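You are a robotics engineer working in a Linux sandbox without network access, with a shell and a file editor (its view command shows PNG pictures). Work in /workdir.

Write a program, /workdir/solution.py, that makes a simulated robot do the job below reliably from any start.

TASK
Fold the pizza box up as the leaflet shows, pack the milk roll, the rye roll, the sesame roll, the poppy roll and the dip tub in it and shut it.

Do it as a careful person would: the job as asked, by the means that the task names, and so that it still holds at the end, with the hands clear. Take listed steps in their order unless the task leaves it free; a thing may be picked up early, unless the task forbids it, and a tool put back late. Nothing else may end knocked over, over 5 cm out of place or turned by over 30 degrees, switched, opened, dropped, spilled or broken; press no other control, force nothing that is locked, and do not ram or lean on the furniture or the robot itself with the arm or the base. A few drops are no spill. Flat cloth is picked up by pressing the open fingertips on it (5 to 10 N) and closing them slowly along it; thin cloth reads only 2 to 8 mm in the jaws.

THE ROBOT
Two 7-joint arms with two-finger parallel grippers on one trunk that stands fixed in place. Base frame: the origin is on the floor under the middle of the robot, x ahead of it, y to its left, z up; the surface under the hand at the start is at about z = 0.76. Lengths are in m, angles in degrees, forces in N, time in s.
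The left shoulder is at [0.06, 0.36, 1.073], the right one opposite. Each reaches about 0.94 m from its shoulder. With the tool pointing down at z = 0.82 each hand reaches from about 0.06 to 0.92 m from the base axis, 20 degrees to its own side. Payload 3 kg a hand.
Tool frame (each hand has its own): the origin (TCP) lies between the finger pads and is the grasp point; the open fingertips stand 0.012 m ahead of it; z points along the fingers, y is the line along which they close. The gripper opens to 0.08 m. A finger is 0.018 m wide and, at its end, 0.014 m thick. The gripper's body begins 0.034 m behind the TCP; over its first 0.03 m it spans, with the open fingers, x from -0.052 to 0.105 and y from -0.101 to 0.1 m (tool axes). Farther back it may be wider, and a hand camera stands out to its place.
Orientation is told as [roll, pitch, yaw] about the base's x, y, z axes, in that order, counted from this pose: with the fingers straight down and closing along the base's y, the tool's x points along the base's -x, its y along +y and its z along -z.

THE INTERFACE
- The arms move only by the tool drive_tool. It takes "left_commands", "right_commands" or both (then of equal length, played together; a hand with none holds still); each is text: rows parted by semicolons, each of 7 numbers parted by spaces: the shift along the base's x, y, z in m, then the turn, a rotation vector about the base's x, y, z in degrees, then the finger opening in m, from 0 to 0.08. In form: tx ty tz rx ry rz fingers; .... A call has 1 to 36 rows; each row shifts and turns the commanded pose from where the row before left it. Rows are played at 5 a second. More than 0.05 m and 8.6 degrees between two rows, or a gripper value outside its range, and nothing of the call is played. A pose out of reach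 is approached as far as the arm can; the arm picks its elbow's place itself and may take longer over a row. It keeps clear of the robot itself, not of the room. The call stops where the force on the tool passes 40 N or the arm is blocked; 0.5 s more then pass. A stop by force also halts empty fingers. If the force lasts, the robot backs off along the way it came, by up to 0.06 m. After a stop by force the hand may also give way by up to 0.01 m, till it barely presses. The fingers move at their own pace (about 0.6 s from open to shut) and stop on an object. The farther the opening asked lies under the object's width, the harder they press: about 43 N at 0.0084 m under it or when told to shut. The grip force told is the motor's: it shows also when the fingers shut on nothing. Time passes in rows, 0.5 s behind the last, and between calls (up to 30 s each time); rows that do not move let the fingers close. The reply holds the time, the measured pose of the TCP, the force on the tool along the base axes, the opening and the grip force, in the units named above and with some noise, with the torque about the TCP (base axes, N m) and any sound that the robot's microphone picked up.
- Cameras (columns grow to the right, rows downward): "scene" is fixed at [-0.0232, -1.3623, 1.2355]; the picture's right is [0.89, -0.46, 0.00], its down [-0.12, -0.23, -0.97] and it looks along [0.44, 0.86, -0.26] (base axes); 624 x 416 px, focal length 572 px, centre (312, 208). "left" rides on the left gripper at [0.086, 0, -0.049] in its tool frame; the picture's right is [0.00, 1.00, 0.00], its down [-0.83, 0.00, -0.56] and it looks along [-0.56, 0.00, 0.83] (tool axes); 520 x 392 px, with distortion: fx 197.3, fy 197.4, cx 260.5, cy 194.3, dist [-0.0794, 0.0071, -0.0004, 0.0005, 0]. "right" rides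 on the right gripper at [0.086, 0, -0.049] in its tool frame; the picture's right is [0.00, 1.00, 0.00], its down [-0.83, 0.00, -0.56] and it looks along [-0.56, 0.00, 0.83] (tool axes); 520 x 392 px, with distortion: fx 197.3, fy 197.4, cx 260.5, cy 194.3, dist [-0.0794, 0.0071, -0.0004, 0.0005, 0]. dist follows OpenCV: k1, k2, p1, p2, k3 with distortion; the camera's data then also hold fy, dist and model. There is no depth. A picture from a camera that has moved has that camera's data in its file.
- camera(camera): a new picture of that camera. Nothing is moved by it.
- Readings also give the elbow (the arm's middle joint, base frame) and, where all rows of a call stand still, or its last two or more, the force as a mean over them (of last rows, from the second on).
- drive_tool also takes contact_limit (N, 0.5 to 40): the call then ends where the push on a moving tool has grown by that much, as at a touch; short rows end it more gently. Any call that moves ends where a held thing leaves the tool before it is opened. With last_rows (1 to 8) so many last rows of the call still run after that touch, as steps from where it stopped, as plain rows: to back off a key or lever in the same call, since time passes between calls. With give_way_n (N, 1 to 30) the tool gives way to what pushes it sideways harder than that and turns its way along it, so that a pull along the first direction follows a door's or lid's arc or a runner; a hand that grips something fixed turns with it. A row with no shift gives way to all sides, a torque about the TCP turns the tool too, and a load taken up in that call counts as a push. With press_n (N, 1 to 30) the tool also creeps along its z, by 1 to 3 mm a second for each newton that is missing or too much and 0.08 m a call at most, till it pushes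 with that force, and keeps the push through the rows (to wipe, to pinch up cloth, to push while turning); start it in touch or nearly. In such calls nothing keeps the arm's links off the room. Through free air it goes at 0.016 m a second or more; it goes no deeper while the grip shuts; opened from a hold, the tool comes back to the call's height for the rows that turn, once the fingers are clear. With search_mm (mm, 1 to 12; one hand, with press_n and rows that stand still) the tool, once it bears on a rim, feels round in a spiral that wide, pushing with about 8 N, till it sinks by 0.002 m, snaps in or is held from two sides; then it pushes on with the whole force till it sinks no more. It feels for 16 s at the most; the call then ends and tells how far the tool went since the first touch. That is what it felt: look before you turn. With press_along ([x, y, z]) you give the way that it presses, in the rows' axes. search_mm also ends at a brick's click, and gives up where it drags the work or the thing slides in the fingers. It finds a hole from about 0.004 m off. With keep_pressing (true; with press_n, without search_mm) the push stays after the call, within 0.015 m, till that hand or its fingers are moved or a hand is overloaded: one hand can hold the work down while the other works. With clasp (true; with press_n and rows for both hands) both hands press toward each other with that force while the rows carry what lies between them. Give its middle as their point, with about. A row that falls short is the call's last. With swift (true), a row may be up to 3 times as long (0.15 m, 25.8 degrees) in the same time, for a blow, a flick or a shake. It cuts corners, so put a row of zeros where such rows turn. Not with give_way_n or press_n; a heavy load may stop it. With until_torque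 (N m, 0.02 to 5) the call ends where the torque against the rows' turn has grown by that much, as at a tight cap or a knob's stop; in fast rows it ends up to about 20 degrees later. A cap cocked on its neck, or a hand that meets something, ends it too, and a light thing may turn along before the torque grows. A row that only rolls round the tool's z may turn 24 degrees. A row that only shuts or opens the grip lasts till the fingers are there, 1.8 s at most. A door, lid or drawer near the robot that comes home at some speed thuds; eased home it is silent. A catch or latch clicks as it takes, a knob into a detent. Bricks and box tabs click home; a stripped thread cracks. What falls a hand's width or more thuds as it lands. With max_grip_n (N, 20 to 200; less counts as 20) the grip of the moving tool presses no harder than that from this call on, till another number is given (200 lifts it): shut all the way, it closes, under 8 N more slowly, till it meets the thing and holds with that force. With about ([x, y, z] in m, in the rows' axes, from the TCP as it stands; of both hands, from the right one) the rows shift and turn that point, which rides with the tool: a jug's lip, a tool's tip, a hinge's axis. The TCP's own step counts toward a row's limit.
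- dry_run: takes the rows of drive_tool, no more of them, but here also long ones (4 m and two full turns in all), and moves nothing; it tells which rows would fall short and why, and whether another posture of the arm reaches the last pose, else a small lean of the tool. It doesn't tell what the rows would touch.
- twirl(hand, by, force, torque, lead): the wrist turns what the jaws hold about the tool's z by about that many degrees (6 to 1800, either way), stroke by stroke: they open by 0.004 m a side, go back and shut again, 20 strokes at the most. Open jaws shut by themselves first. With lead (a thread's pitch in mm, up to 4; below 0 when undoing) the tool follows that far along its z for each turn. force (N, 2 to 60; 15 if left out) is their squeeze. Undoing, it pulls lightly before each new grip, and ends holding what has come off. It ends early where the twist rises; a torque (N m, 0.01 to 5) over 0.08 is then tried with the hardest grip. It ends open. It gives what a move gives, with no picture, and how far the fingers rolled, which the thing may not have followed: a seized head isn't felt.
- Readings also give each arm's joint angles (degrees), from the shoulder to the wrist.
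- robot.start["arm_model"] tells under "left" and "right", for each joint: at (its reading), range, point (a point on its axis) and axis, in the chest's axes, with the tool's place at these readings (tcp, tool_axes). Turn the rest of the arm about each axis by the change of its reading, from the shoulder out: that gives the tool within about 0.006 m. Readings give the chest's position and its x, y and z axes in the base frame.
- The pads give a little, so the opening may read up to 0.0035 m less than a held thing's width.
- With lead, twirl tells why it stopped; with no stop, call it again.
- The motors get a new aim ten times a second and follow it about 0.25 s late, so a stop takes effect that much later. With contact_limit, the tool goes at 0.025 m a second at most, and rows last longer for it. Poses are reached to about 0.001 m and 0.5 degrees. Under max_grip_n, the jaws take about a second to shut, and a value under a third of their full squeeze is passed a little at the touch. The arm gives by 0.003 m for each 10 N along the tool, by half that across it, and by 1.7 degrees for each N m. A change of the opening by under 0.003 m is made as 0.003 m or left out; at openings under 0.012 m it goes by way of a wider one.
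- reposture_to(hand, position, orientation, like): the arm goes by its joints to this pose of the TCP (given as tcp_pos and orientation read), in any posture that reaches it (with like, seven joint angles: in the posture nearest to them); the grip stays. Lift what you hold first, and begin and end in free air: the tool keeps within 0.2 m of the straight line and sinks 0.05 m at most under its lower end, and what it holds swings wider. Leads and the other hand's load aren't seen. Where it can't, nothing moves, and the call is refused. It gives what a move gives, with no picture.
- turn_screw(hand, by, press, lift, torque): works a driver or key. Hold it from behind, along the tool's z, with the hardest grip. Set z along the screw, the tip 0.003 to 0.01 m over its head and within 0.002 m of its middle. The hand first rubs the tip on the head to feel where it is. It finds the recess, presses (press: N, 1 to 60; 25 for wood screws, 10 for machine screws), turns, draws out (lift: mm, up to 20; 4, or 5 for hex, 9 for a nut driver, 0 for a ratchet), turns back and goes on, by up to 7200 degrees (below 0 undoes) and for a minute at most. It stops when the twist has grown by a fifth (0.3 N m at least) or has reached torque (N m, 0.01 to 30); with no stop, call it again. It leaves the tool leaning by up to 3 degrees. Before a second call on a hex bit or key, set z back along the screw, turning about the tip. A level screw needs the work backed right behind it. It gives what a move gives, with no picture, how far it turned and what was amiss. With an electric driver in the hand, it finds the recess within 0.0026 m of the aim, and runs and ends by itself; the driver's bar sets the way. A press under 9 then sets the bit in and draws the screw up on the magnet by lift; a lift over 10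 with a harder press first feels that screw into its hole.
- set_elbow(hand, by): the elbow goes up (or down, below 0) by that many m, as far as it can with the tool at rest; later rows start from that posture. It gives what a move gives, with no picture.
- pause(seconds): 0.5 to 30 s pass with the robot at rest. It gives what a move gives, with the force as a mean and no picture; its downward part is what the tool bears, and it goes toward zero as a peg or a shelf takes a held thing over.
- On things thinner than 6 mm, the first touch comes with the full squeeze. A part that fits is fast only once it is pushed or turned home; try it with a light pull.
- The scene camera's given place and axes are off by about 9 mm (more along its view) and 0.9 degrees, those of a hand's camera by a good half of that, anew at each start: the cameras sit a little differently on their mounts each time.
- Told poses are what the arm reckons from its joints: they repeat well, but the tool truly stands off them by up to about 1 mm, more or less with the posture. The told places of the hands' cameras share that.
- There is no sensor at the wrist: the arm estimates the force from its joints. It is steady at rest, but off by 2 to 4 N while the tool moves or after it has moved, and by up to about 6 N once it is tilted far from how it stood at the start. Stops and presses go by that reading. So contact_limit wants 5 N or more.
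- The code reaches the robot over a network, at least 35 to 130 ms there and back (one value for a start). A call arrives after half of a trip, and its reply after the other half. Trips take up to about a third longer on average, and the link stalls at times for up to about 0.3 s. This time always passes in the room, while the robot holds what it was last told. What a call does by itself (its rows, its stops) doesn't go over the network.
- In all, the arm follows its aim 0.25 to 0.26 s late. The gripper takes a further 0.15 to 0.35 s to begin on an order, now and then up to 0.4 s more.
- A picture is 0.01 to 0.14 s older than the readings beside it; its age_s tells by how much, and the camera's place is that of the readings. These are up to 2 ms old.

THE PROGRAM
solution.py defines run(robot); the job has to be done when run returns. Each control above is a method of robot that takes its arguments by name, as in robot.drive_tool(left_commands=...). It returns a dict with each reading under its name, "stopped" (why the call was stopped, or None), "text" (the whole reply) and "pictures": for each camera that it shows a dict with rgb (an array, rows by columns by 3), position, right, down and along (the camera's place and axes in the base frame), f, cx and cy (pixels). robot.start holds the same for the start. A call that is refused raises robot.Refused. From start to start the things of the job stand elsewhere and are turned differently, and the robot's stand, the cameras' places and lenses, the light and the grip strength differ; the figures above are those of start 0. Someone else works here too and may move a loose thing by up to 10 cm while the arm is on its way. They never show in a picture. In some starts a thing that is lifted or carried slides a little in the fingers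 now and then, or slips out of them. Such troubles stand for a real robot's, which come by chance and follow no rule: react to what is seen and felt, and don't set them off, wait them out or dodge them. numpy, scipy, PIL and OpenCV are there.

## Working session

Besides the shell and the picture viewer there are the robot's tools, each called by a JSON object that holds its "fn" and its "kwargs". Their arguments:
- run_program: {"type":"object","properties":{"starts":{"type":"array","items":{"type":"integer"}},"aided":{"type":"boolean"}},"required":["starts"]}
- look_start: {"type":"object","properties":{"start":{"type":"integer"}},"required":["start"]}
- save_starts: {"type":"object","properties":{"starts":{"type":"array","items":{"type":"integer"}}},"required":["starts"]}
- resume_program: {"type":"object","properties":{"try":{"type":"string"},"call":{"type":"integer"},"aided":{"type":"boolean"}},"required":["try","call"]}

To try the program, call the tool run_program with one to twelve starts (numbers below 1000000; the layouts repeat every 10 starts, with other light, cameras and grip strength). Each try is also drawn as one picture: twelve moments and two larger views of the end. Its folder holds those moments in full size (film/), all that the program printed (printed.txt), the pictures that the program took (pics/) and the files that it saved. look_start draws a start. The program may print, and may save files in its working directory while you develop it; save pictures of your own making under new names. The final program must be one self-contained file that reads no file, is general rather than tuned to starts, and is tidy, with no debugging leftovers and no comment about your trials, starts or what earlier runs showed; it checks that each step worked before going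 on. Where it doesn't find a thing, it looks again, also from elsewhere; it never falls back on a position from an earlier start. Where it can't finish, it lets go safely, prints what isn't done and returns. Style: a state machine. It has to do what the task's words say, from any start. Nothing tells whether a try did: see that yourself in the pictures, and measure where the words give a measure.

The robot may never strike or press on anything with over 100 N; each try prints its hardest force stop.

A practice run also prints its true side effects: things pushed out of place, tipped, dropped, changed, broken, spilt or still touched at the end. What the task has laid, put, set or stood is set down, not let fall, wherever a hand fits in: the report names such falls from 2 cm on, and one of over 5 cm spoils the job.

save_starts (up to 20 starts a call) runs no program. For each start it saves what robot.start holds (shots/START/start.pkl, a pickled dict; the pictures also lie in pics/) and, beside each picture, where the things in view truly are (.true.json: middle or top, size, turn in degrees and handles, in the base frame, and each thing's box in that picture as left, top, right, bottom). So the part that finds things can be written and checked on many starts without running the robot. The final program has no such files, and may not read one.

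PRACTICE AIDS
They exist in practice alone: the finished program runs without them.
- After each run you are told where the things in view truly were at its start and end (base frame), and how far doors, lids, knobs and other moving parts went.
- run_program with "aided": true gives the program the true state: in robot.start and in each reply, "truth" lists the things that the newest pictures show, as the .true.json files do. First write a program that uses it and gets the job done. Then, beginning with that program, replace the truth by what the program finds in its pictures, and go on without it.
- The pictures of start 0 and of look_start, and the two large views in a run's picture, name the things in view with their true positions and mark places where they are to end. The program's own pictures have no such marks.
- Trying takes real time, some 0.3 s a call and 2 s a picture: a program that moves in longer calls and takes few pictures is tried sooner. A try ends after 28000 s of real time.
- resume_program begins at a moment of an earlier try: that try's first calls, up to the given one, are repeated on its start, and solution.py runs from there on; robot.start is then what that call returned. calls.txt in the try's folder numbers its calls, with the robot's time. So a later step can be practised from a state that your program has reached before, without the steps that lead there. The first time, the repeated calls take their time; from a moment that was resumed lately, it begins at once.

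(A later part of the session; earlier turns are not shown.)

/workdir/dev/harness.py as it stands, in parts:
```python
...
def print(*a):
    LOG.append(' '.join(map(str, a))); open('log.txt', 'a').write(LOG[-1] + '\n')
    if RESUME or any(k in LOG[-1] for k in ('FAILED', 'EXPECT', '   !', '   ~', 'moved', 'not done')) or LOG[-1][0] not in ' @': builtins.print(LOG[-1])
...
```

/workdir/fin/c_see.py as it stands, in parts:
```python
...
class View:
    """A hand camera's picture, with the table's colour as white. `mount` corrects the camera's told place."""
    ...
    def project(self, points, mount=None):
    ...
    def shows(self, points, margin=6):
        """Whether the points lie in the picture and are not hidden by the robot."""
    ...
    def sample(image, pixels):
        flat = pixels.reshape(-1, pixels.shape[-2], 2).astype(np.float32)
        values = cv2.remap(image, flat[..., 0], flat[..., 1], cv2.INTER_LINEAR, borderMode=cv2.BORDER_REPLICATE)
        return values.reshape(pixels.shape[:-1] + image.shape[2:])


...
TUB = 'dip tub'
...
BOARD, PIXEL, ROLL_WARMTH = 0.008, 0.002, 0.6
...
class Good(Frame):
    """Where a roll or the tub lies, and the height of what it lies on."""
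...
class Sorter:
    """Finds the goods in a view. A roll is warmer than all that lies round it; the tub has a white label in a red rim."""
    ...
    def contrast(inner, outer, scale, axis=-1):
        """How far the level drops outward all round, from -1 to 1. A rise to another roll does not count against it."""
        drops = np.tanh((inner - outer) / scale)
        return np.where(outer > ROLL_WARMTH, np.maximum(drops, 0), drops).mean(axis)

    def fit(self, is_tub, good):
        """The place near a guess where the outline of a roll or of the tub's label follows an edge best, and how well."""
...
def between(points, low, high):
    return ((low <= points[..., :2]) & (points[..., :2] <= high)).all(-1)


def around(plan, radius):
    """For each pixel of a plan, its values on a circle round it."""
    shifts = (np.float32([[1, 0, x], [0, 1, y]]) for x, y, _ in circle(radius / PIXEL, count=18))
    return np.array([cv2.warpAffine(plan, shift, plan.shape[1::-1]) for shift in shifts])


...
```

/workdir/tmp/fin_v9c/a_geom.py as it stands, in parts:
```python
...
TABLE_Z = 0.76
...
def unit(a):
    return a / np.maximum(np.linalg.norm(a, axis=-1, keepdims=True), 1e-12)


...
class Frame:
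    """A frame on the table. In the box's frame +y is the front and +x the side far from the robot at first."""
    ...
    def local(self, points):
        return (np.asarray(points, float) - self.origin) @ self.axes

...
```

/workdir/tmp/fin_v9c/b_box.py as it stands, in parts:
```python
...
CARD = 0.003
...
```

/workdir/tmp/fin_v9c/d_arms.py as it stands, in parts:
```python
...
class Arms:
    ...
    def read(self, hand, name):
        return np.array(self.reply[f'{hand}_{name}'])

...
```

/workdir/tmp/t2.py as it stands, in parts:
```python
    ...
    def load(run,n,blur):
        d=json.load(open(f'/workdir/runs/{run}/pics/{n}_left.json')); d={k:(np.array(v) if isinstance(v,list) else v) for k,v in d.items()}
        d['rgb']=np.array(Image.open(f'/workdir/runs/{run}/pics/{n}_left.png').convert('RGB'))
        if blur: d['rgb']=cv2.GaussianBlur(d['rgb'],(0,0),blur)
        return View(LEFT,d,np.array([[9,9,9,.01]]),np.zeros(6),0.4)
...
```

{"fn": "run_program", "kwargs": {"starts": [3040,3043,3044,3050,3063,3074,3005,3012], "aided": true}}

```text
start 3040: the program ran to its end; ended at 1032 s after 587 calls; force stops 0; side effects: none; picture: runs/158_start3040/film.png
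truly, at the start (base frame, m): pizza box middle [0.604, -0.254, 0.761], turned -178.0 degrees; milk roll middle [0.475, 0.113, 0.782], turned -80.0 degrees; pizza box inside top [0.604, -0.256, 0.763], turned -178.0 degrees; rye roll middle [0.489, 0.03, 0.781], turned -55.0 degrees; sesame roll middle [0.56, 0.127, 0.781], turned -30.0 degrees; poppy roll middle [0.574, 0.044, 0.781], turned -5.0 degrees; dip tub middle [0.669, 0.04, 0.773], turned -88.0 degrees; bread board middle [0.525, 0.078, 0.764], turned -80.0 degrees; pizza box right side middle [0.486, -0.258, 0.761], turned to 0.0 degrees (shut 90.0, open 0.0); pizza box right front ear middle [0.482, -0.136, 0.761], turned to -0.0 degrees (shut 90.0, open 0.0); pizza box front wall middle [0.6, -0.131, 0.761], turned to -0.0 degrees (shut 90.0, open 0.0); pizza box right back ear middle [0.49, -0.381, 0.761], turned to 0.0 degrees (shut 90.0, open 0.0); pizza box wall top middle [0.599, -0.101, 0.761], turned to -0.0 degrees (shut 90.0, open 0.0); pizza box inner wall middle [0.598, -0.072, 0.761], turned to -0.0 degrees (shut 90.0, open 0.0); pizza box back wall middle [0.608, -0.378, 0.761], turned to -0.0 degrees (shut 90.0, open 0.0); pizza box leaflet middle [0.829, 0.158, 0.893], turned -79.0 degrees
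truly, at the end (base frame, m): pizza box wall top middle [0.527, -0.051, 0.814], turned to 90.8 degrees (shut 90.0, open 0.0); pizza box lid middle [0.522, -0.151, 0.813], turned to 93.0 degrees (shut 90.0, open 0.0); pizza box lid flap middle [0.527, -0.059, 0.79], turned to 86.7 degrees (shut 90.0, open 0.0); pizza box inner wall middle [0.527, -0.054, 0.788], turned to 88.4 degrees (shut 90.0, open 0.0); pizza box front wall middle [0.527, -0.047, 0.788], turned to 89.5 degrees (shut 90.0, open 0.0); pizza box right lid wing middle [0.436, -0.144, 0.792], turned to 91.6 degrees (shut 90.0, open 0.0); pizza box right side middle [0.431, -0.14, 0.788], turned to 89.9 degrees (shut 90.0, open 0.0); pizza box left side middle [0.614, -0.148, 0.788], turned to 90.0 degrees (shut 90.0, open 0.0); pizza box back wall middle [0.518, -0.242, 0.788], turned to 87.7 degrees (shut 90.0, open 0.0); bread board middle [0.525, 0.078, 0.764], turned -80.0 degrees; pizza box leaflet middle [0.829, 0.158, 0.893], turned -79.0 degrees
truly, parts that move: pizza box right side turns from 90 (shut) to 0 (open) degrees: 0 at the start, 0 to 155.4 on the way, 89.9 at the end; pizza box right front ear turns from 90 (shut) to 0 (open) degrees: -0 at the start, -53 to 161.1 on the way, 89.6 at the end; pizza box front wall turns from 90 (shut) to 0 (open) degrees: -0 at the start, -0.4 to 90.5 on the way, 89.5 at the end; pizza box right back ear turns from 90 (shut) to 0 (open) degrees: 0 at the start, -60.1 to 161.2 on the way, 89.5 at the end; pizza box wall top turns from 90 (shut) to 0 (open) degrees: -0 at the start, -0 to 97.2 on the way, 90.8 at the end; pizza box inner wall turns from 90 (shut) to 0 (open) degrees: -0 at the start, -0 to 110.3 on the way, 88.4 at the end; pizza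 box back wall turns from 90 (shut) to 0 (open) degrees: -0 at the start, -0.1 to 90.5 on the way, 87.7 at the end; pizza box left side turns from 90 (shut) to 0 (open) degrees: 0 at the start, -0.1 to 156.6 on the way, 90 at the end
   ! injected 344 rye roll [ -7. 101.] True
   moved rye roll [-37. 228.] 0.001 hand z 0.125
   ! injected 405 sesame roll [ 52. 104.] True
   moved sesame roll [  2. 105.] -0.007 hand z 0.125
   ! 438 stow stopped in row 7 (left hand): the held thing left the tool; the commanded pose is now the 
   ! injected 478 poppy roll [ 33. 100.] False
   moved poppy roll [ 28. 132.] -0.011 hand z 0.125
   ! end 558 5 milk [-54 -33  17]/0 rye  [ 28 -61  16]/170 sesa [59 32 16]/170 popp [ 6 -6 15]/170 dip  [-27  48  16]/0

start 3043: the program ran to its end; ended at 1095 s after 644 calls; force stops 0; side effects: none; picture: runs/158_start3043/film.png
truly, at the start (base frame, m): pizza box middle [0.608, -0.288, 0.761], turned -171.0 degrees; milk roll middle [0.47, 0.145, 0.782], turned -77.0 degrees; pizza box inside top [0.608, -0.29, 0.763], turned -171.0 degrees; rye roll middle [0.488, 0.063, 0.781], turned -52.0 degrees; sesame roll middle [0.554, 0.164, 0.781], turned -27.0 degrees; poppy roll middle [0.572, 0.082, 0.781], turned -2.0 degrees; dip tub middle [0.671, 0.062, 0.773], turned -99.0 degrees; pizza box leaflet middle [0.83, 0.16, 0.893], turned -75.0 degrees; pizza box right side middle [0.491, -0.307, 0.761], turned to 0.0 degrees (shut 90.0, open 0.0); bread board middle [0.521, 0.114, 0.764], turned -77.0 degrees; pizza box right front ear middle [0.472, -0.186, 0.761], turned to -0.0 degrees (shut 90.0, open 0.0); pizza box front wall middle [0.588, -0.166, 0.761], turned to -0.0 degrees (shut 90.0, open 0.0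); pizza box wall top middle [0.583, -0.137, 0.761], turned to -0.0 degrees (shut 90.0, open 0.0); pizza box right back ear middle [0.511, -0.428, 0.761], turned to 0.0 degrees (shut 90.0, open 0.0); pizza box inner wall middle [0.579, -0.108, 0.761], turned to -0.0 degrees (shut 90.0, open 0.0); pizza box back wall middle [0.628, -0.41, 0.761], turned to -0.0 degrees (shut 90.0, open 0.0)
truly, at the end (base frame, m): pizza box wall top middle [0.519, -0.024, 0.815], turned to 88.6 degrees (shut 90.0, open 0.0); pizza box lid middle [0.517, -0.125, 0.813], turned to 93.1 degrees (shut 90.0, open 0.0); pizza box lid flap middle [0.519, -0.032, 0.79], turned to 86.7 degrees (shut 90.0, open 0.0); pizza box inner wall middle [0.519, -0.028, 0.789], turned to 90.7 degrees (shut 90.0, open 0.0); pizza box front wall middle [0.519, -0.021, 0.788], turned to 89.5 degrees (shut 90.0, open 0.0); pizza box right lid wing middle [0.431, -0.12, 0.792], turned to 91.2 degrees (shut 90.0, open 0.0); pizza box right side middle [0.426, -0.116, 0.788], turned to 89.5 degrees (shut 90.0, open 0.0); pizza box left lid wing middle [0.604, -0.122, 0.792], turned to 91.8 degrees (shut 90.0, open 0.0); pizza box left side middle [0.609, -0.118, 0.788], turned to 89.6 degrees (shut 90.0, open 0.0); pizza box back wall middle [0.516, -0.215, 0.788], turned to 87.7 degrees (shut 90.0, open 0.0); bread board middle [0.524, 0.114, 0.764], turned -77.0 degrees; pizza box leaflet middle [0.83, 0.16, 0.893], turned -75.0 degrees
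truly, parts that move: pizza box right side turns from 90 (shut) to 0 (open) degrees: 0 at the start, 0 to 155.2 on the way, 89.5 at the end; pizza box right front ear turns from 90 (shut) to 0 (open) degrees: -0 at the start, -53 to 162.1 on the way, 89.6 at the end; pizza box front wall turns from 90 (shut) to 0 (open) degrees: -0 at the start, -0.8 to 90.5 on the way, 89.5 at the end; pizza box wall top turns from 90 (shut) to 0 (open) degrees: -0 at the start, -0.1 to 96.9 on the way, 88.6 at the end; pizza box right back ear turns from 90 (shut) to 0 (open) degrees: 0 at the start, -59.5 to 162.3 on the way, 89.5 at the end; pizza box inner wall turns from 90 (shut) to 0 (open) degrees: -0 at the start, -0.1 to 108.5 on the way, 90.7 at the end; pizza box back wall turns from 90 (shut) to 0 (open) degrees: -0 at the start, -1.8 to 90.5 on the way, 87.7 at the end; pizza box left side turns from 90 (shut) to 0 (open) degrees: 0 at the start, -0.1 to 156.4 on the way, 89.6 at the end
   ! injected 359 rye roll [ -6. 104.] True
   moved rye roll [-52. 240.] 0.001 hand z 0.125
   ! 387 stow stopped in row 11 (left hand): the held thing left the tool; the commanded pose is now the
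   ! stayed behind 390 rye roll
   ! injected 465 sesame roll [ 51. 100.] True
   moved sesame roll [ -2. 110.] -0.005 hand z 0.125
   ! injected 540 poppy roll [ 33. 104.] False
   moved poppy roll [ 50. 141.] -0.01 hand z 0.125
   ! end 615 5 milk [-53 -32  17]/0 rye  [ 28 -58  16]/0 sesa [58 38 16]/170 popp [-6 -3 15]/170 dip  [-25  50  16]/0

start 3044: the program ran to its end; ended at 1067 s after 615 calls; force stops 0; side effects: none; picture: runs/158_start3044/film.png
truly, at the start (base frame, m): pizza box middle [0.563, -0.32, 0.761], turned -164.0 degrees; milk roll middle [0.487, 0.072, 0.782], turned -90.0 degrees; pizza box inside top [0.564, -0.322, 0.763], turned -164.0 degrees; rye roll middle [0.487, -0.012, 0.781], turned -65.0 degrees; sesame roll middle [0.573, 0.072, 0.781], turned -40.0 degrees; poppy roll middle [0.573, -0.012, 0.781], turned -15.0 degrees; dip tub middle [0.666, -0.012, 0.773], turned -77.0 degrees; pizza box right side middle [0.449, -0.352, 0.761], turned to 0.0 degrees (shut 90.0, open 0.0); pizza box right back ear middle [0.482, -0.47, 0.761], turned to 0.0 degrees (shut 90.0, open 0.0); pizza box right front ear middle [0.417, -0.234, 0.761], turned to -0.0 degrees (shut 90.0, open 0.0); pizza box back wall middle [0.596, -0.439, 0.761], turned to -0.0 degrees (shut 90.0, open 0.0); pizza box front wall middle [0.53, -0.201, 0.761], turned to -0.0 degrees (shut 90.0, open 0.0); pizza box wall top middle [0.522, -0.173, 0.761], turned to -0.0 degrees (shut 90.0, open 0.0); bread board middle [0.53, 0.03, 0.764], turned -90.0 degrees; pizza box inner wall middle [0.514, -0.144, 0.761], turned to 0.0 degrees (shut 90.0, open 0.0); pizza box right lid wing middle [0.525, -0.585, 0.761], turned to 0.0 degrees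 (shut 90.0, open 0.0)
truly, at the end (base frame, m): pizza box wall top middle [0.52, -0.096, 0.815], turned to 87.2 degrees (shut 90.0, open 0.0); pizza box lid middle [0.518, -0.196, 0.814], turned to 92.8 degrees (shut 90.0, open 0.0); pizza box lid flap middle [0.52, -0.104, 0.791], turned to 86.9 degrees (shut 90.0, open 0.0); pizza box inner wall middle [0.52, -0.099, 0.789], turned to 92.0 degrees (shut 90.0, open 0.0); pizza box front wall middle [0.52, -0.092, 0.788], turned to 89.5 degrees (shut 90.0, open 0.0); pizza box right lid wing middle [0.432, -0.191, 0.793], turned to 91.2 degrees (shut 90.0, open 0.0); pizza box right side middle [0.427, -0.187, 0.788], turned to 89.6 degrees (shut 90.0, open 0.0); pizza box left lid wing middle [0.605, -0.195, 0.793], turned to 91.8 degrees (shut 90.0, open 0.0); pizza box left side middle [0.61, -0.191, 0.788], turned to 89.9 degrees (shut 90.0, open 0.0); pizza box back wall middle [0.516, -0.287, 0.788], turned to 87.6 degrees (shut 90.0, open 0.0); bread board middle [0.53, 0.03, 0.764], turned -90.0 degrees; pizza box leaflet middle [0.83, 0.11, 0.893], turned -75.0 degrees
truly, parts that move: pizza box right side turns from 90 (shut) to 0 (open) degrees: 0 at the start, 0 to 155.3 on the way, 89.6 at the end; pizza box right back ear turns from 90 (shut) to 0 (open) degrees: 0 at the start, -59.9 to 162.6 on the way, 89.5 at the end; pizza box right front ear turns from 90 (shut) to 0 (open) degrees: -0 at the start, -52.1 to 161.7 on the way, 89.6 at the end; pizza box back wall turns from 90 (shut) to 0 (open) degrees: -0 at the start, -0 to 90.5 on the way, 87.6 at the end; pizza box front wall turns from 90 (shut) to 0 (open) degrees: -0 at the start, -0.1 to 90.5 on the way, 89.5 at the end; pizza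 box wall top turns from 90 (shut) to 0 (open) degrees: -0 at the start, -0 to 97.7 on the way, 87.2 at the end; pizza box inner wall turns from 90 (shut) to 0 (open) degrees: 0 at the start, -0.1 to 117.4 on the way, 92 at the end; pizza box right lid wing turns from 90 (shut) to 0 (open) degrees: 0 at the start, 0 to 172 on the way, 91.2 at the end
   ! injected 321 milk roll [-40.  97.] False
   moved milk roll [ 11. 173.] 0.0 hand z 0.125
   ! injected 391 rye roll [ 28. -55.] False
   ! stayed behind 398 rye roll
   ! injected 506 poppy roll [ 38. 105.] False
   moved poppy roll [ 48. 127.] -0.011 hand z 0.125
   ! end 586 5 milk [-52 -30  16]/170 rye  [ 28 -58  16]/0 sesa [54 27 16]/0 popp [ 3 -2 15]/170 dip  [-27  49  16]/0

start 3050: the program ran to its end; ended at 1062 s after 619 calls; force stops 0; side effects: knot roll was dropped, not set down; picture: runs/158_start3050/film.png
truly, at the start (base frame, m): pizza box middle [0.604, -0.254, 0.761], turned -178.0 degrees; milk roll middle [0.475, 0.113, 0.782], turned -80.0 degrees; pizza box inside top [0.604, -0.256, 0.763], turned -178.0 degrees; rye roll middle [0.489, 0.03, 0.781], turned -55.0 degrees; sesame roll middle [0.56, 0.127, 0.781], turned -30.0 degrees; poppy roll middle [0.574, 0.044, 0.781], turned -5.0 degrees; dip tub middle [0.669, 0.04, 0.773], turned -88.0 degrees; pizza box leaflet middle [0.829, 0.158, 0.893], turned -79.0 degrees; bread board middle [0.525, 0.078, 0.764], turned -80.0 degrees; pizza box right side middle [0.486, -0.258, 0.761], turned to 0.0 degrees (shut 90.0, open 0.0); pizza box front wall middle [0.6, -0.131, 0.761], turned to -0.0 degrees (shut 90.0, open 0.0); pizza box wall top middle [0.599, -0.101, 0.761], turned to -0.0 degrees (shut 90.0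, open 0.0); pizza box right front ear middle [0.482, -0.136, 0.761], turned to -0.0 degrees (shut 90.0, open 0.0); pizza box left side middle [0.722, -0.25, 0.761], turned to 0.0 degrees (shut 90.0, open 0.0); pizza box back wall middle [0.608, -0.378, 0.761], turned to -0.0 degrees (shut 90.0, open 0.0); pizza box inner wall middle [0.598, -0.072, 0.761], turned to -0.0 degrees (shut 90.0, open 0.0)
truly, at the end (base frame, m): pizza box wall top middle [0.515, -0.05, 0.815], turned to 88.2 degrees (shut 90.0, open 0.0); pizza box lid middle [0.513, -0.15, 0.813], turned to 93.1 degrees (shut 90.0, open 0.0); pizza box lid flap middle [0.515, -0.058, 0.79], turned to 86.6 degrees (shut 90.0, open 0.0); pizza box inner wall middle [0.515, -0.054, 0.789], turned to 91.1 degrees (shut 90.0, open 0.0); pizza box front wall middle [0.515, -0.046, 0.788], turned to 89.5 degrees (shut 90.0, open 0.0); pizza box right lid wing middle [0.427, -0.145, 0.792], turned to 92.2 degrees (shut 90.0, open 0.0); pizza box right side middle [0.422, -0.141, 0.788], turned to 89.6 degrees (shut 90.0, open 0.0); pizza box left lid wing middle [0.599, -0.149, 0.792], turned to 91.7 degrees (shut 90.0, open 0.0); pizza box left side middle [0.605, -0.145, 0.788], turned to 90.0 degrees (shut 90.0, open 0.0); pizza box back wall middle [0.511, -0.241, 0.788], turned to 87.7 degrees (shut 90.0, open 0.0); bread board middle [0.525, 0.078, 0.764], turned -80.0 degrees; pizza box leaflet middle [0.829, 0.158, 0.893], turned -79.0 degrees
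truly, parts that move: pizza box right side turns from 90 (shut) to 0 (open) degrees: 0 at the start, 0 to 155.3 on the way, 89.6 at the end; pizza box front wall turns from 90 (shut) to 0 (open) degrees: -0 at the start, -0.1 to 90.5 on the way, 89.5 at the end; pizza box wall top turns from 90 (shut) to 0 (open) degrees: -0 at the start, -0 to 97.9 on the way, 88.2 at the end; pizza box right front ear turns from 90 (shut) to 0 (open) degrees: -0 at the start, -52.2 to 162.4 on the way, 89.6 at the end; pizza box left side turns from 90 (shut) to 0 (open) degrees: 0 at the start, -0.1 to 156.2 on the way, 90 at the end; pizza box back wall turns from 90 (shut) to 0 (open) degrees: -0 at the start, -0.1 to 90.5 on the way, 87.7 at the end; pizza box inner wall turns from 90 (shut) to 0 (open) degrees: -0 at the start, -0 to 109.4 on the way, 91.1 at the end; pizza box left front ear turns from 90 (shut) to 0 (open) degrees: -0 at the start, -62.8 to 161.9 on the way, 89.6 at the end
   ! injected 355 rye roll [ -4. 103.] False
   moved rye roll [-51. 245.] 0.001 hand z 0.125
   ! 425 stow stopped in row 4 (left hand): the held thing left the tool; the commanded pose is now the 
   ! stayed behind 428 sesame roll
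   ! injected 464 sesame roll [53. 97.] False
   moved sesame roll [  6. 108.] -0.01 hand z 0.125
   ! 513 stow stopped in row 8 (left hand): the held thing left the tool; the commanded pose is now the 
   ! injected 553 poppy roll [20. 53.] True
   ! stayed behind 555 poppy roll
   ! end 590 5 milk [-54 -37  17]/0 rye  [ 32 -64  16]/170 sesa [53 25 16]/171 popp [11 55 22]/28 dip  [ 0  2 16]/0

start 3063: the program ran to its end; ended at 883 s after 486 calls; force stops 0; side effects: knot roll broken; picture: runs/158_start3063/film.png
truly, at the start (base frame, m): pizza box middle [0.608, -0.288, 0.761], turned -171.0 degrees; milk roll middle [0.47, 0.145, 0.782], turned -77.0 degrees; pizza box inside top [0.608, -0.29, 0.763], turned -171.0 degrees; rye roll middle [0.488, 0.063, 0.781], turned -52.0 degrees; sesame roll middle [0.554, 0.164, 0.781], turned -27.0 degrees; poppy roll middle [0.572, 0.082, 0.781], turned -2.0 degrees; dip tub middle [0.671, 0.062, 0.773], turned -99.0 degrees; pizza box right side middle [0.491, -0.307, 0.761], turned to 0.0 degrees (shut 90.0, open 0.0); pizza box back wall middle [0.628, -0.41, 0.761], turned to -0.0 degrees (shut 90.0, open 0.0); bread board middle [0.521, 0.114, 0.764], turned -77.0 degrees; pizza box front wall middle [0.588, -0.166, 0.761], turned to -0.0 degrees (shut 90.0, open 0.0); pizza box right back ear middle [0.511, -0.428, 0.761], turned to 0.0 degrees (shut 90.0, open 0.0); pizza box left side middle [0.725, -0.269, 0.761], turned to 0.0 degrees (shut 90.0, open 0.0); pizza box right front ear middle [0.472, -0.186, 0.761], turned to -0.0 degrees (shut 90.0, open 0.0); pizza box wall top middle [0.583, -0.137, 0.761], turned to -0.0 degrees (shut 90.0, open 0.0); pizza box leaflet middle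 [0.83, 0.16, 0.893], turned -75.0 degrees
truly, at the end (base frame, m): pizza box middle [0.51, -0.115, 0.761], turned -180.0 degrees; milk roll middle [0.448, -0.092, 0.774], turned 13.0 degrees; pizza box inside top [0.51, -0.116, 0.763], turned -180.0 degrees; rye roll middle [0.488, 0.063, 0.781], turned -52.0 degrees; sesame roll middle [0.554, 0.164, 0.781], turned -27.0 degrees; poppy roll middle [0.572, 0.082, 0.781], turned -2.0 degrees; dip tub middle [0.671, 0.062, 0.773], turned -99.0 degrees; pizza box lid flap middle [0.511, -0.436, 0.874], turned to 49.6 degrees (shut 90.0, open 0.0); pizza box wall top middle [0.51, -0.021, 0.815], turned to 86.9 degrees (shut 90.0, open 0.0); pizza box lid middle [0.511, -0.344, 0.818], turned to -1.6 degrees (shut 90.0, open 0.0); pizza box right lid wing middle [0.425, -0.34, 0.839], turned to 92.3 degrees (shut 90.0, open 0.0); pizza box left lid wing middle [0.597, -0.339, 0.839], turned to 91.6 degrees (shut 90.0, open 0.0); pizza box inner wall middle [0.51, -0.025, 0.789], turned to 92.4 degrees (shut 90.0, open 0.0); pizza box right side middle [0.418, -0.115, 0.788], turned to 89.7 degrees (shut 90.0, open 0.0); pizza box left side middle [0.601, -0.114, 0.788], turned to 89.9 degrees (shut 90.0, open 0.0); pizza box front wall middle [0.509, -0.018, 0.788], turned to 89.5 degrees (shut 90.0, open 0.0)
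truly, parts that move: pizza box right side turns from 90 (shut) to 0 (open) degrees: 0 at the start, 0 to 155.5 on the way, 89.7 at the end; pizza box back wall turns from 90 (shut) to 0 (open) degrees: -0 at the start, -0.3 to 24.8 on the way, 23.9 at the end; pizza box front wall turns from 90 (shut) to 0 (open) degrees: -0 at the start, -0.2 to 90.5 on the way, 89.5 at the end; pizza box right back ear turns from 90 (shut) to 0 (open) degrees: 0 at the start, -60.6 to 162.8 on the way, 85.3 at the end; pizza box left side turns from 90 (shut) to 0 (open) degrees: 0 at the start, -0.1 to 156.3 on the way, 89.9 at the end; pizza box right front ear turns from 90 (shut) to 0 (open) degrees: -0 at the start, -52.7 to 162.7 on the way, 89.6 at the end; pizza box wall top turns from 90 (shut) to 0 (open) degrees: -0 at the start, -0 to 97.2 on the way, 86.9 at the end; pizza box inner wall turns from 90 (shut) to 0 (open) degrees: -0 at the start, -0 to 112.6 on the way, 92.4 at the end
   ! injected 322 milk roll [-48.  92.] True
   moved milk roll [-8. 55.] -0.005 hand z 0.125
find_good: the milk roll is not seen
find_good: the milk roll is not seen
find_good: the milk roll is not seen
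find_good: the milk roll is not seen
find_good: the milk roll is not seen
find_good: the milk roll is not seen
find_good: the milk roll is not seen
find_good: the milk roll is not seen
Not done: packing the milk roll, packing the rye roll, packing the sesame roll, packing the poppy roll, packing the dip tub, shutting the box
   ! end 486 0 milk [-62  23  14]/170 rye  [-22 178  21]/0 sesa [ 44 279  21]/0 popp [ 62 197  21]/0 dip  [161 177  13]/0

start 3074: the program ran to its end; ended at 1138 s after 636 calls; force stops 0; side effects: none; picture: runs/158_start3074/film.png
truly, at the start (base frame, m): pizza box middle [0.563, -0.32, 0.761], turned -164.0 degrees; milk roll middle [0.487, 0.072, 0.782], turned -90.0 degrees; pizza box inside top [0.564, -0.322, 0.763], turned -164.0 degrees; rye roll middle [0.487, -0.012, 0.781], turned -65.0 degrees; sesame roll middle [0.573, 0.072, 0.781], turned -40.0 degrees; poppy roll middle [0.573, -0.012, 0.781], turned -15.0 degrees; dip tub middle [0.666, -0.012, 0.773], turned -77.0 degrees; pizza box leaflet middle [0.83, 0.11, 0.893], turned -75.0 degrees; pizza box front wall middle [0.53, -0.201, 0.761], turned to -0.0 degrees (shut 90.0, open 0.0); pizza box right side middle [0.449, -0.352, 0.761], turned to 0.0 degrees (shut 90.0, open 0.0); pizza box wall top middle [0.522, -0.173, 0.761], turned to -0.0 degrees (shut 90.0, open 0.0); pizza box left side middle [0.677, -0.288, 0.761], turned to 0.0 degrees (shut 90.0, open 0.0); pizza box right front ear middle [0.417, -0.234, 0.761], turned to -0.0 degrees (shut 90.0, open 0.0); pizza box back wall middle [0.596, -0.439, 0.761], turned to -0.0 degrees (shut 90.0, open 0.0); bread board middle [0.53, 0.03, 0.764], turned -90.0 degrees; pizza box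 inner wall middle [0.514, -0.144, 0.761], turned to 0.0 degrees (shut 90.0, open 0.0)
truly, at the end (base frame, m): pizza box wall top middle [0.521, -0.087, 0.815], turned to 88.4 degrees (shut 90.0, open 0.0); pizza box lid middle [0.519, -0.187, 0.814], turned to 92.9 degrees (shut 90.0, open 0.0); pizza box lid flap middle [0.521, -0.095, 0.791], turned to 86.9 degrees (shut 90.0, open 0.0); pizza box inner wall middle [0.521, -0.091, 0.789], turned to 90.9 degrees (shut 90.0, open 0.0); pizza box front wall middle [0.522, -0.084, 0.788], turned to 89.5 degrees (shut 90.0, open 0.0); pizza box right lid wing middle [0.433, -0.182, 0.793], turned to 92.0 degrees (shut 90.0, open 0.0); pizza box right side middle [0.428, -0.178, 0.788], turned to 89.8 degrees (shut 90.0, open 0.0); pizza box left side middle [0.611, -0.183, 0.788], turned to 89.9 degrees (shut 90.0, open 0.0); pizza box back wall middle [0.517, -0.278, 0.788], turned to 87.7 degrees (shut 90.0, open 0.0); bread board middle [0.53, 0.03, 0.764], turned -90.0 degrees; pizza box leaflet middle [0.83, 0.11, 0.893], turned -75.0 degrees
truly, parts that move: pizza box front wall turns from 90 (shut) to 0 (open) degrees: -0 at the start, -0.1 to 90.5 on the way, 89.5 at the end; pizza box right side turns from 90 (shut) to 0 (open) degrees: 0 at the start, 0 to 155.3 on the way, 89.8 at the end; pizza box wall top turns from 90 (shut) to 0 (open) degrees: -0 at the start, -0 to 97.3 on the way, 88.4 at the end; pizza box left side turns from 90 (shut) to 0 (open) degrees: 0 at the start, -0.1 to 156.6 on the way, 89.9 at the end; pizza box right front ear turns from 90 (shut) to 0 (open) degrees: -0 at the start, -52.7 to 162.8 on the way, 89.6 at the end; pizza box back wall turns from 90 (shut) to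 0 (open) degrees: -0 at the start, -1.9 to 90.5 on the way, 87.7 at the end; pizza box inner wall turns from 90 (shut) to 0 (open) degrees: 0 at the start, 0 to 109.2 on the way, 90.9 at the end; pizza box left front ear turns from 90 (shut) to 0 (open) degrees: -0 at the start, -64 to 163 on the way, 89.6 at the end
   ! injected 322 milk roll [-40.  92.] False
   ! stayed behind 329 milk roll
   ! injected 431 sesame roll [ 57. 104.] True
   moved sesame roll [17. 95.] -0.012 hand z 0.125
   ! injected 533 poppy roll [37. 94.] False
   moved poppy roll [ 30. 141.] 0.001 hand z 0.125
   ! end 607 5 milk [-55 -32  16]/170 rye  [ 28 -59  16]/0 sesa [51 30 16]/170 popp [-3  0 15]/170 dip  [-26  48  16]/0

start 3005: the program ran to its end; ended at 1051 s after 580 calls; force stops 0; side effects: none; picture: runs/158_start3005/film.png
truly, at the start (base frame, m): pizza box middle [0.717, -0.247, 0.761], turned -176.0 degrees; milk roll middle [0.582, 0.175, 0.782], turned -87.0 degrees; pizza box inside top [0.717, -0.248, 0.763], turned -176.0 degrees; rye roll middle [0.587, 0.092, 0.781], turned -62.0 degrees; sesame roll middle [0.668, 0.18, 0.781], turned -37.0 degrees; poppy roll middle [0.672, 0.096, 0.781], turned -12.0 degrees; dip tub middle [0.775, 0.09, 0.773], turned -90.0 degrees; pizza box right side middle [0.599, -0.256, 0.761], turned to 0.0 degrees (shut 90.0, open 0.0); bread board middle [0.627, 0.136, 0.764], turned -87.0 degrees; pizza box right front ear middle [0.59, -0.133, 0.761], turned to -0.0 degrees (shut 90.0, open 0.0); pizza box right back ear middle [0.608, -0.378, 0.761], turned to 0.0 degrees (shut 90.0, open 0.0); pizza box front wall middle [0.707, -0.124, 0.761], turned to -0.0 degrees (shut 90.0, open 0.0); pizza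 box wall top middle [0.705, -0.094, 0.761], turned to -0.0 degrees (shut 90.0, open 0.0); pizza box back wall middle [0.726, -0.37, 0.761], turned to -0.0 degrees (shut 90.0, open 0.0); pizza box inner wall middle [0.703, -0.065, 0.761], turned to -0.0 degrees (shut 90.0, open 0.0); pizza box left side middle [0.835, -0.238, 0.761], turned to 0.0 degrees (shut 90.0, open 0.0)
truly, at the end (base frame, m): pizza box wall top middle [0.619, -0.011, 0.815], turned to 88.8 degrees (shut 90.0, open 0.0); pizza box lid middle [0.619, -0.112, 0.811], turned to 94.3 degrees (shut 90.0, open 0.0); pizza box inner wall middle [0.619, -0.014, 0.789], turned to 91.7 degrees (shut 90.0, open 0.0); pizza box lid flap middle [0.619, -0.019, 0.786], turned to 84.0 degrees (shut 90.0, open 0.0); pizza box front wall middle [0.619, -0.008, 0.788], turned to 89.5 degrees (shut 90.0, open 0.0); pizza box right lid wing middle [0.532, -0.109, 0.79], turned to 90.3 degrees (shut 90.0, open 0.0); pizza box right side middle [0.528, -0.105, 0.788], turned to 89.8 degrees (shut 90.0, open 0.0); pizza box left lid wing middle [0.706, -0.109, 0.79], turned to 91.8 degrees (shut 90.0, open 0.0); pizza box left side middle [0.711, -0.104, 0.788], turned to 89.9 degrees (shut 90.0, open 0.0); pizza box back wall middle [0.619, -0.202, 0.788], turned to 87.7 degrees (shut 90.0, open 0.0); bread board middle [0.633, 0.136, 0.764], turned -85.0 degrees; pizza box leaflet middle [0.93, 0.21, 0.893], turned -75.0 degrees
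truly, parts that move: pizza box right side turns from 90 (shut) to 0 (open) degrees: 0 at the start, 0 to 155.4 on the way, 89.8 at the end; pizza box right front ear turns from 90 (shut) to 0 (open) degrees: -0 at the start, -52.5 to 161.5 on the way, 89.6 at the end; pizza box right back ear turns from 90 (shut) to 0 (open) degrees: 0 at the start, -60.2 to 162.3 on the way, 89.5 at the end; pizza box front wall turns from 90 (shut) to 0 (open) degrees: -0 at the start, -0.4 to 90.5 on the way, 89.5 at the end; pizza box wall top turns from 90 (shut) to 0 (open) degrees: -0 at the start, -0 to 97.5 on the way, 88.8 at the end; pizza box back wall turns from 90 (shut) to 0 (open) degrees: -0 at the start, -0.1 to 90.5 on the way, 87.7 at the end; pizza box inner wall turns from 90 (shut) to 0 (open) degrees: -0 at the start, -0 to 110 on the way, 91.7 at the end; pizza box left side turns from 90 (shut) to 0 (open) degrees: 0 at the start, -0.1 to 156.6 on the way, 89.9 at the end
   ! injected 314 milk roll [-44.  93.] False
   ! stayed behind 321 milk roll
   ! injected 394 sesame roll [54. 99.] False
   moved sesame roll [ -1. 114.] -0.006 hand z 0.125
   ! injected 472 poppy roll [28. 94.] True
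   moved poppy roll [ 43. 148.] -0.009 hand z 0.125
   ! end 551 5 milk [-62  18  16]/170 rye  [ 28 -59  16]/0 sesa [56 30 16]/170 popp [-3 -4 15]/170 dip  [-20  53  16]/0

start 3012: the program ran to its end; ended at 1075 s after 590 calls; force stops 0; side effects: none; picture: runs/158_start3012/film.png
truly, at the start (base frame, m): pizza box middle [0.549, -0.22, 0.761], turned -157.0 degrees; milk roll middle [0.437, 0.172, 0.782], turned -90.0 degrees; pizza box inside top [0.55, -0.221, 0.763], turned -157.0 degrees; rye roll middle [0.437, 0.088, 0.781], turned -65.0 degrees; sesame roll middle [0.523, 0.172, 0.781], turned -40.0 degrees; poppy roll middle [0.523, 0.088, 0.781], turned -15.0 degrees; dip tub middle [0.62, 0.086, 0.773], turned -82.0 degrees; pizza box leaflet middle [0.78, 0.21, 0.893], turned -75.0 degrees; pizza box left side middle [0.658, -0.173, 0.761], turned to 0.0 degrees (shut 90.0, open 0.0); pizza box front wall middle [0.501, -0.107, 0.761], turned to -0.0 degrees (shut 90.0, open 0.0); bread board middle [0.48, 0.13, 0.764], turned -90.0 degrees; pizza box left front ear middle [0.609, -0.061, 0.761], turned to -0.0 degrees (shut 90.0, open 0.0); pizza box back wall middle [0.598, -0.333, 0.761], turned to -0.0 degrees (shut 90.0, open 0.0); pizza box wall top middle [0.489, -0.079, 0.761], turned to -0.0 degrees (shut 90.0, open 0.0); pizza box right side middle [0.441, -0.266, 0.761], turned to 0.0 degrees (shut 90.0, open 0.0); pizza box left back ear middle [0.706, -0.286, 0.761], turned to 0.0 degrees (shut 90.0, open 0.0)
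truly, at the end (base frame, m): pizza box wall top middle [0.505, -0.011, 0.815], turned to 88.2 degrees (shut 90.0, open 0.0); pizza box lid middle [0.505, -0.111, 0.813], turned to 93.0 degrees (shut 90.0, open 0.0); pizza box lid flap middle [0.505, -0.019, 0.79], turned to 86.8 degrees (shut 90.0, open 0.0); pizza box inner wall middle [0.505, -0.015, 0.789], turned to 91.0 degrees (shut 90.0, open 0.0); pizza box front wall middle [0.505, -0.007, 0.788], turned to 89.5 degrees (shut 90.0, open 0.0); pizza box right lid wing middle [0.419, -0.108, 0.792], turned to 92.0 degrees (shut 90.0, open 0.0); pizza box right side middle [0.414, -0.104, 0.788], turned to 89.9 degrees (shut 90.0, open 0.0); pizza box left side middle [0.597, -0.104, 0.788], turned to 90.0 degrees (shut 90.0, open 0.0); pizza box back wall middle [0.505, -0.202, 0.788], turned to 87.7 degrees (shut 90.0, open 0.0); bread board middle [0.48, 0.131, 0.764], turned -90.0 degrees; pizza box leaflet middle [0.78, 0.21, 0.893], turned -75.0 degrees
truly, parts that move: pizza box left side turns from 90 (shut) to 0 (open) degrees: 0 at the start, -0.1 to 156.4 on the way, 90 at the end; pizza box front wall turns from 90 (shut) to 0 (open) degrees: -0 at the start, -0.5 to 90.5 on the way, 89.5 at the end; pizza box left front ear turns from 90 (shut) to 0 (open) degrees: -0 at the start, -63.5 to 162.4 on the way, 89.6 at the end; pizza box back wall turns from 90 (shut) to 0 (open) degrees: -0 at the start, -0 to 90.5 on the way, 87.7 at the end; pizza box wall top turns from 90 (shut) to 0 (open) degrees: -0 at the start, -0 to 97.7 on the way, 88.2 at the end; pizza box right side turns from 90 (shut) to 0 (open) degrees: 0 at the start, 0 to 155.4 on the way, 89.9 at the end; pizza box left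 back ear turns from 90 (shut) to 0 (open) degrees: 0 at the start, -55.2 to 162.9 on the way, 89.5 at the end; pizza box inner wall turns from 90 (shut) to 0 (open) degrees: -0 at the start, -0 to 111.7 on the way, 91 at the end
   ! injected 316 milk roll [-57.  94.] True
   ! stayed behind 318 milk roll
   ! injected 412 sesame roll [ 45. 102.] False
   moved sesame roll [ -8. 110.] -0.004 hand z 0.125
   ! injected 490 poppy roll [ 13. 103.] True
   moved poppy roll [ 15. 140.] -0.005 hand z 0.125
   ! end 561 5 milk [-54 -34  16]/170 rye  [ 29 -60  16]/0 sesa [48 27 16]/166 popp [-5 -3 15]/170 dip  [-26  50  16]/0
```

```bash
cd /workdir; cat > tmp/t10.py <<'E'
import sys, pickle, glob, numpy as np, cv2
exec(''.join(open(f).read() for f in sorted(glob.glob('/workdir/fin/*.py'))))
from multiprocessing import Pool
def one(f):
    G=pickle.load(open(f,'rb'))
    if G['state'] not in ('grasp','stow','find_good','exp') or not G['true']: return []
    post=abs(G['hand'][0][2]-0.897)<0.002
    v=View(*G['view'],G['edge']); so=Sorter(v); box=Frame(G['box']['x'],G['box']['y'],G['box']['angle'])
    p=G['hand'][0][:2]; r=0.22 if G['hand'][0][2]>0.96 else 0.13; low,high=p-r,p+r
    axes=(np.arange(a-0.036,b+0.036,PIXEL) for a,b in zip(low,high))
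    points=np.stack(np.meshgrid(*axes,TABLE_Z+0.024),-1)[:,:,0]
    L=box.local(points.reshape(-1,3)).reshape(points.shape); inside=(np.abs(L[...,:2])<0.068).all(-1)&between(points,low,high)&(unit(so.eye-points)[...,2]>0.55)
    if not inside.any(): return []
    plan=v.sample(so.warm,v.project(points))
    merit=so.contrast(np.percentile(around(plan,0.018),25,0),around(plan,0.036),0.1,0)
    merit*=around(v.shows(points,2).astype(np.float32),0.024).mean(0)>0.8
    merit=cv2.GaussianBlur(merit,(0,0),0.7)
    T={k:np.array(t['centre'][:2]) for k,t in G['true'].items()}; out=[]
    free=inside.copy()
    for k,c in T.items():
        free&=np.linalg.norm(points[...,:2]-c,axis=-1)>0.036
        l=box.local((*c,TABLE_Z))
        if post and k!=TUB and abs(l[0])<.09 and abs(l[1])<.09 and G['true'][k]['centre'][2]<0.785:
            out.append((k[:4]+('^' if G['true'][k]['tilt']<90 else 'v'),merit[np.linalg.norm(points[...,:2]-c,axis=-1)<0.012].max(),f))
    if free.any():
        m=merit*free; i=np.unravel_index(m.argmax(),m.shape); q=None
        if m.max()>0.55: q=round(float(so.fit(False,Good(*points[i][:2],0,CARD))[1]),2)
        out.append(('empty post' if post else 'empty other',m.max(),f,np.round(1000*L[i][:2]),q))
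    return out
fs=[f for r in ('149','154','155','156','158') for f in glob.glob(f'runs/{r}_*/goods*.pkl')]
R=sum(Pool(4).map(one,fs,16),[])
for k in sorted({r[0] for r in R}):
    m=np.array([r[1] for r in R if r[0]==k]); print(k,len(m),np.round(np.percentile(m,[0,2,10,50,90,98,100]),2))
for k in ('empty post','empty other'): print(*sorted([r for r in R if r[0]==k],key=lambda r:-r[1])[:7],sep='\n')
print(*sorted([r for r in R if not r[0].startswith('empty')],key=lambda r:r[1])[:4],sep='\n')
E
time python tmp/t10.py
```

```text
empty other 498 [0.   0.   0.11 0.31 0.53 0.62 0.8 ]
empty post 420 [0.19 0.24 0.27 0.35 0.44 0.49 0.57]
milk^ 273 [0.76 0.86 0.91 0.98 0.99 0.99 1.  ]
milkv 121 [0.68 0.68 0.74 0.87 0.91 0.93 0.93]
popp^ 127 [0.76 0.87 0.9  0.94 0.99 1.   1.  ]
poppv 22 [0.78 0.8  0.86 0.89 0.97 0.98 0.99]
rye ^ 213 [0.94 0.95 0.96 1.   1.   1.   1.  ]
rye v 85 [0.99 0.99 1.   1.   1.   1.   1.  ]
sesa^ 148 [0.94 0.94 0.96 0.99 1.   1.   1.  ]
sesav 64 [0.88 0.94 0.98 1.   1.   1.   1.  ]
('empty post', np.float32(0.56608915), 'runs/154_start7908/goods452.pkl', array([-26.,  45.]), 0.43)
('empty post', np.float32(0.5596094), 'runs/154_start7908/goods712.pkl', array([-28.,  45.]), 0.43)
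('empty post', np.float32(0.5566725), 'runs/154_start3001/goods641.pkl', array([-50.,  45.]), 0.45)
('empty post', np.float32(0.5483567), 'runs/154_start7564/goods686.pkl', array([18., 31.]), None)
('empty post', np.float32(0.5455767), 'runs/154_start6009/goods634.pkl', array([-44.,  45.]), None)
('empty post', np.float32(0.54529965), 'runs/154_start3001/goods465.pkl', array([-48.,  45.]), None)
('empty post', np.float32(0.5144409), 'runs/155_start3048/goods448.pkl', array([-22.,  35.]), None)
('empty other', np.float32(0.8011414), 'runs/155_start3046/goods389.pkl', array([42., 19.]), 0.35)
('empty other', np.float32(0.7528307), 'runs/155_start3044/goods376.pkl', array([16., 20.]), 0.55)
('empty other', np.float32(0.7366532), 'runs/155_start3041/goods376.pkl', array([58., 10.]), 0.33)
('empty other', np.float32(0.6938007), 'runs/156_start3048/goods548.pkl', array([33., -4.]), 0.34)
('empty other', np.float32(0.6915859), 'runs/156_start3045/goods405.pkl', array([55., -2.]), 0.24)
('empty other', np.float32(0.68747467), 'runs/158_start3043/goods615.pkl', array([-59.,  67.]), 0.7)
('empty other', np.float32(0.6785849), 'runs/156_start3040/goods422.pkl', array([ 21., -16.]), 0.47)
('milkv', np.float32(0.6777943), 'runs/158_start3063/goods392.pkl')
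('milkv', np.float32(0.6796417), 'runs/158_start3063/goods352.pkl')
('milkv', np.float32(0.6807459), 'runs/158_start3063/goods432.pkl')
('milkv', np.float32(0.6859608), 'runs/158_start3063/goods329.pkl')
real	0m31.874s
user	0m57.187s
sys	0m3.876s
```

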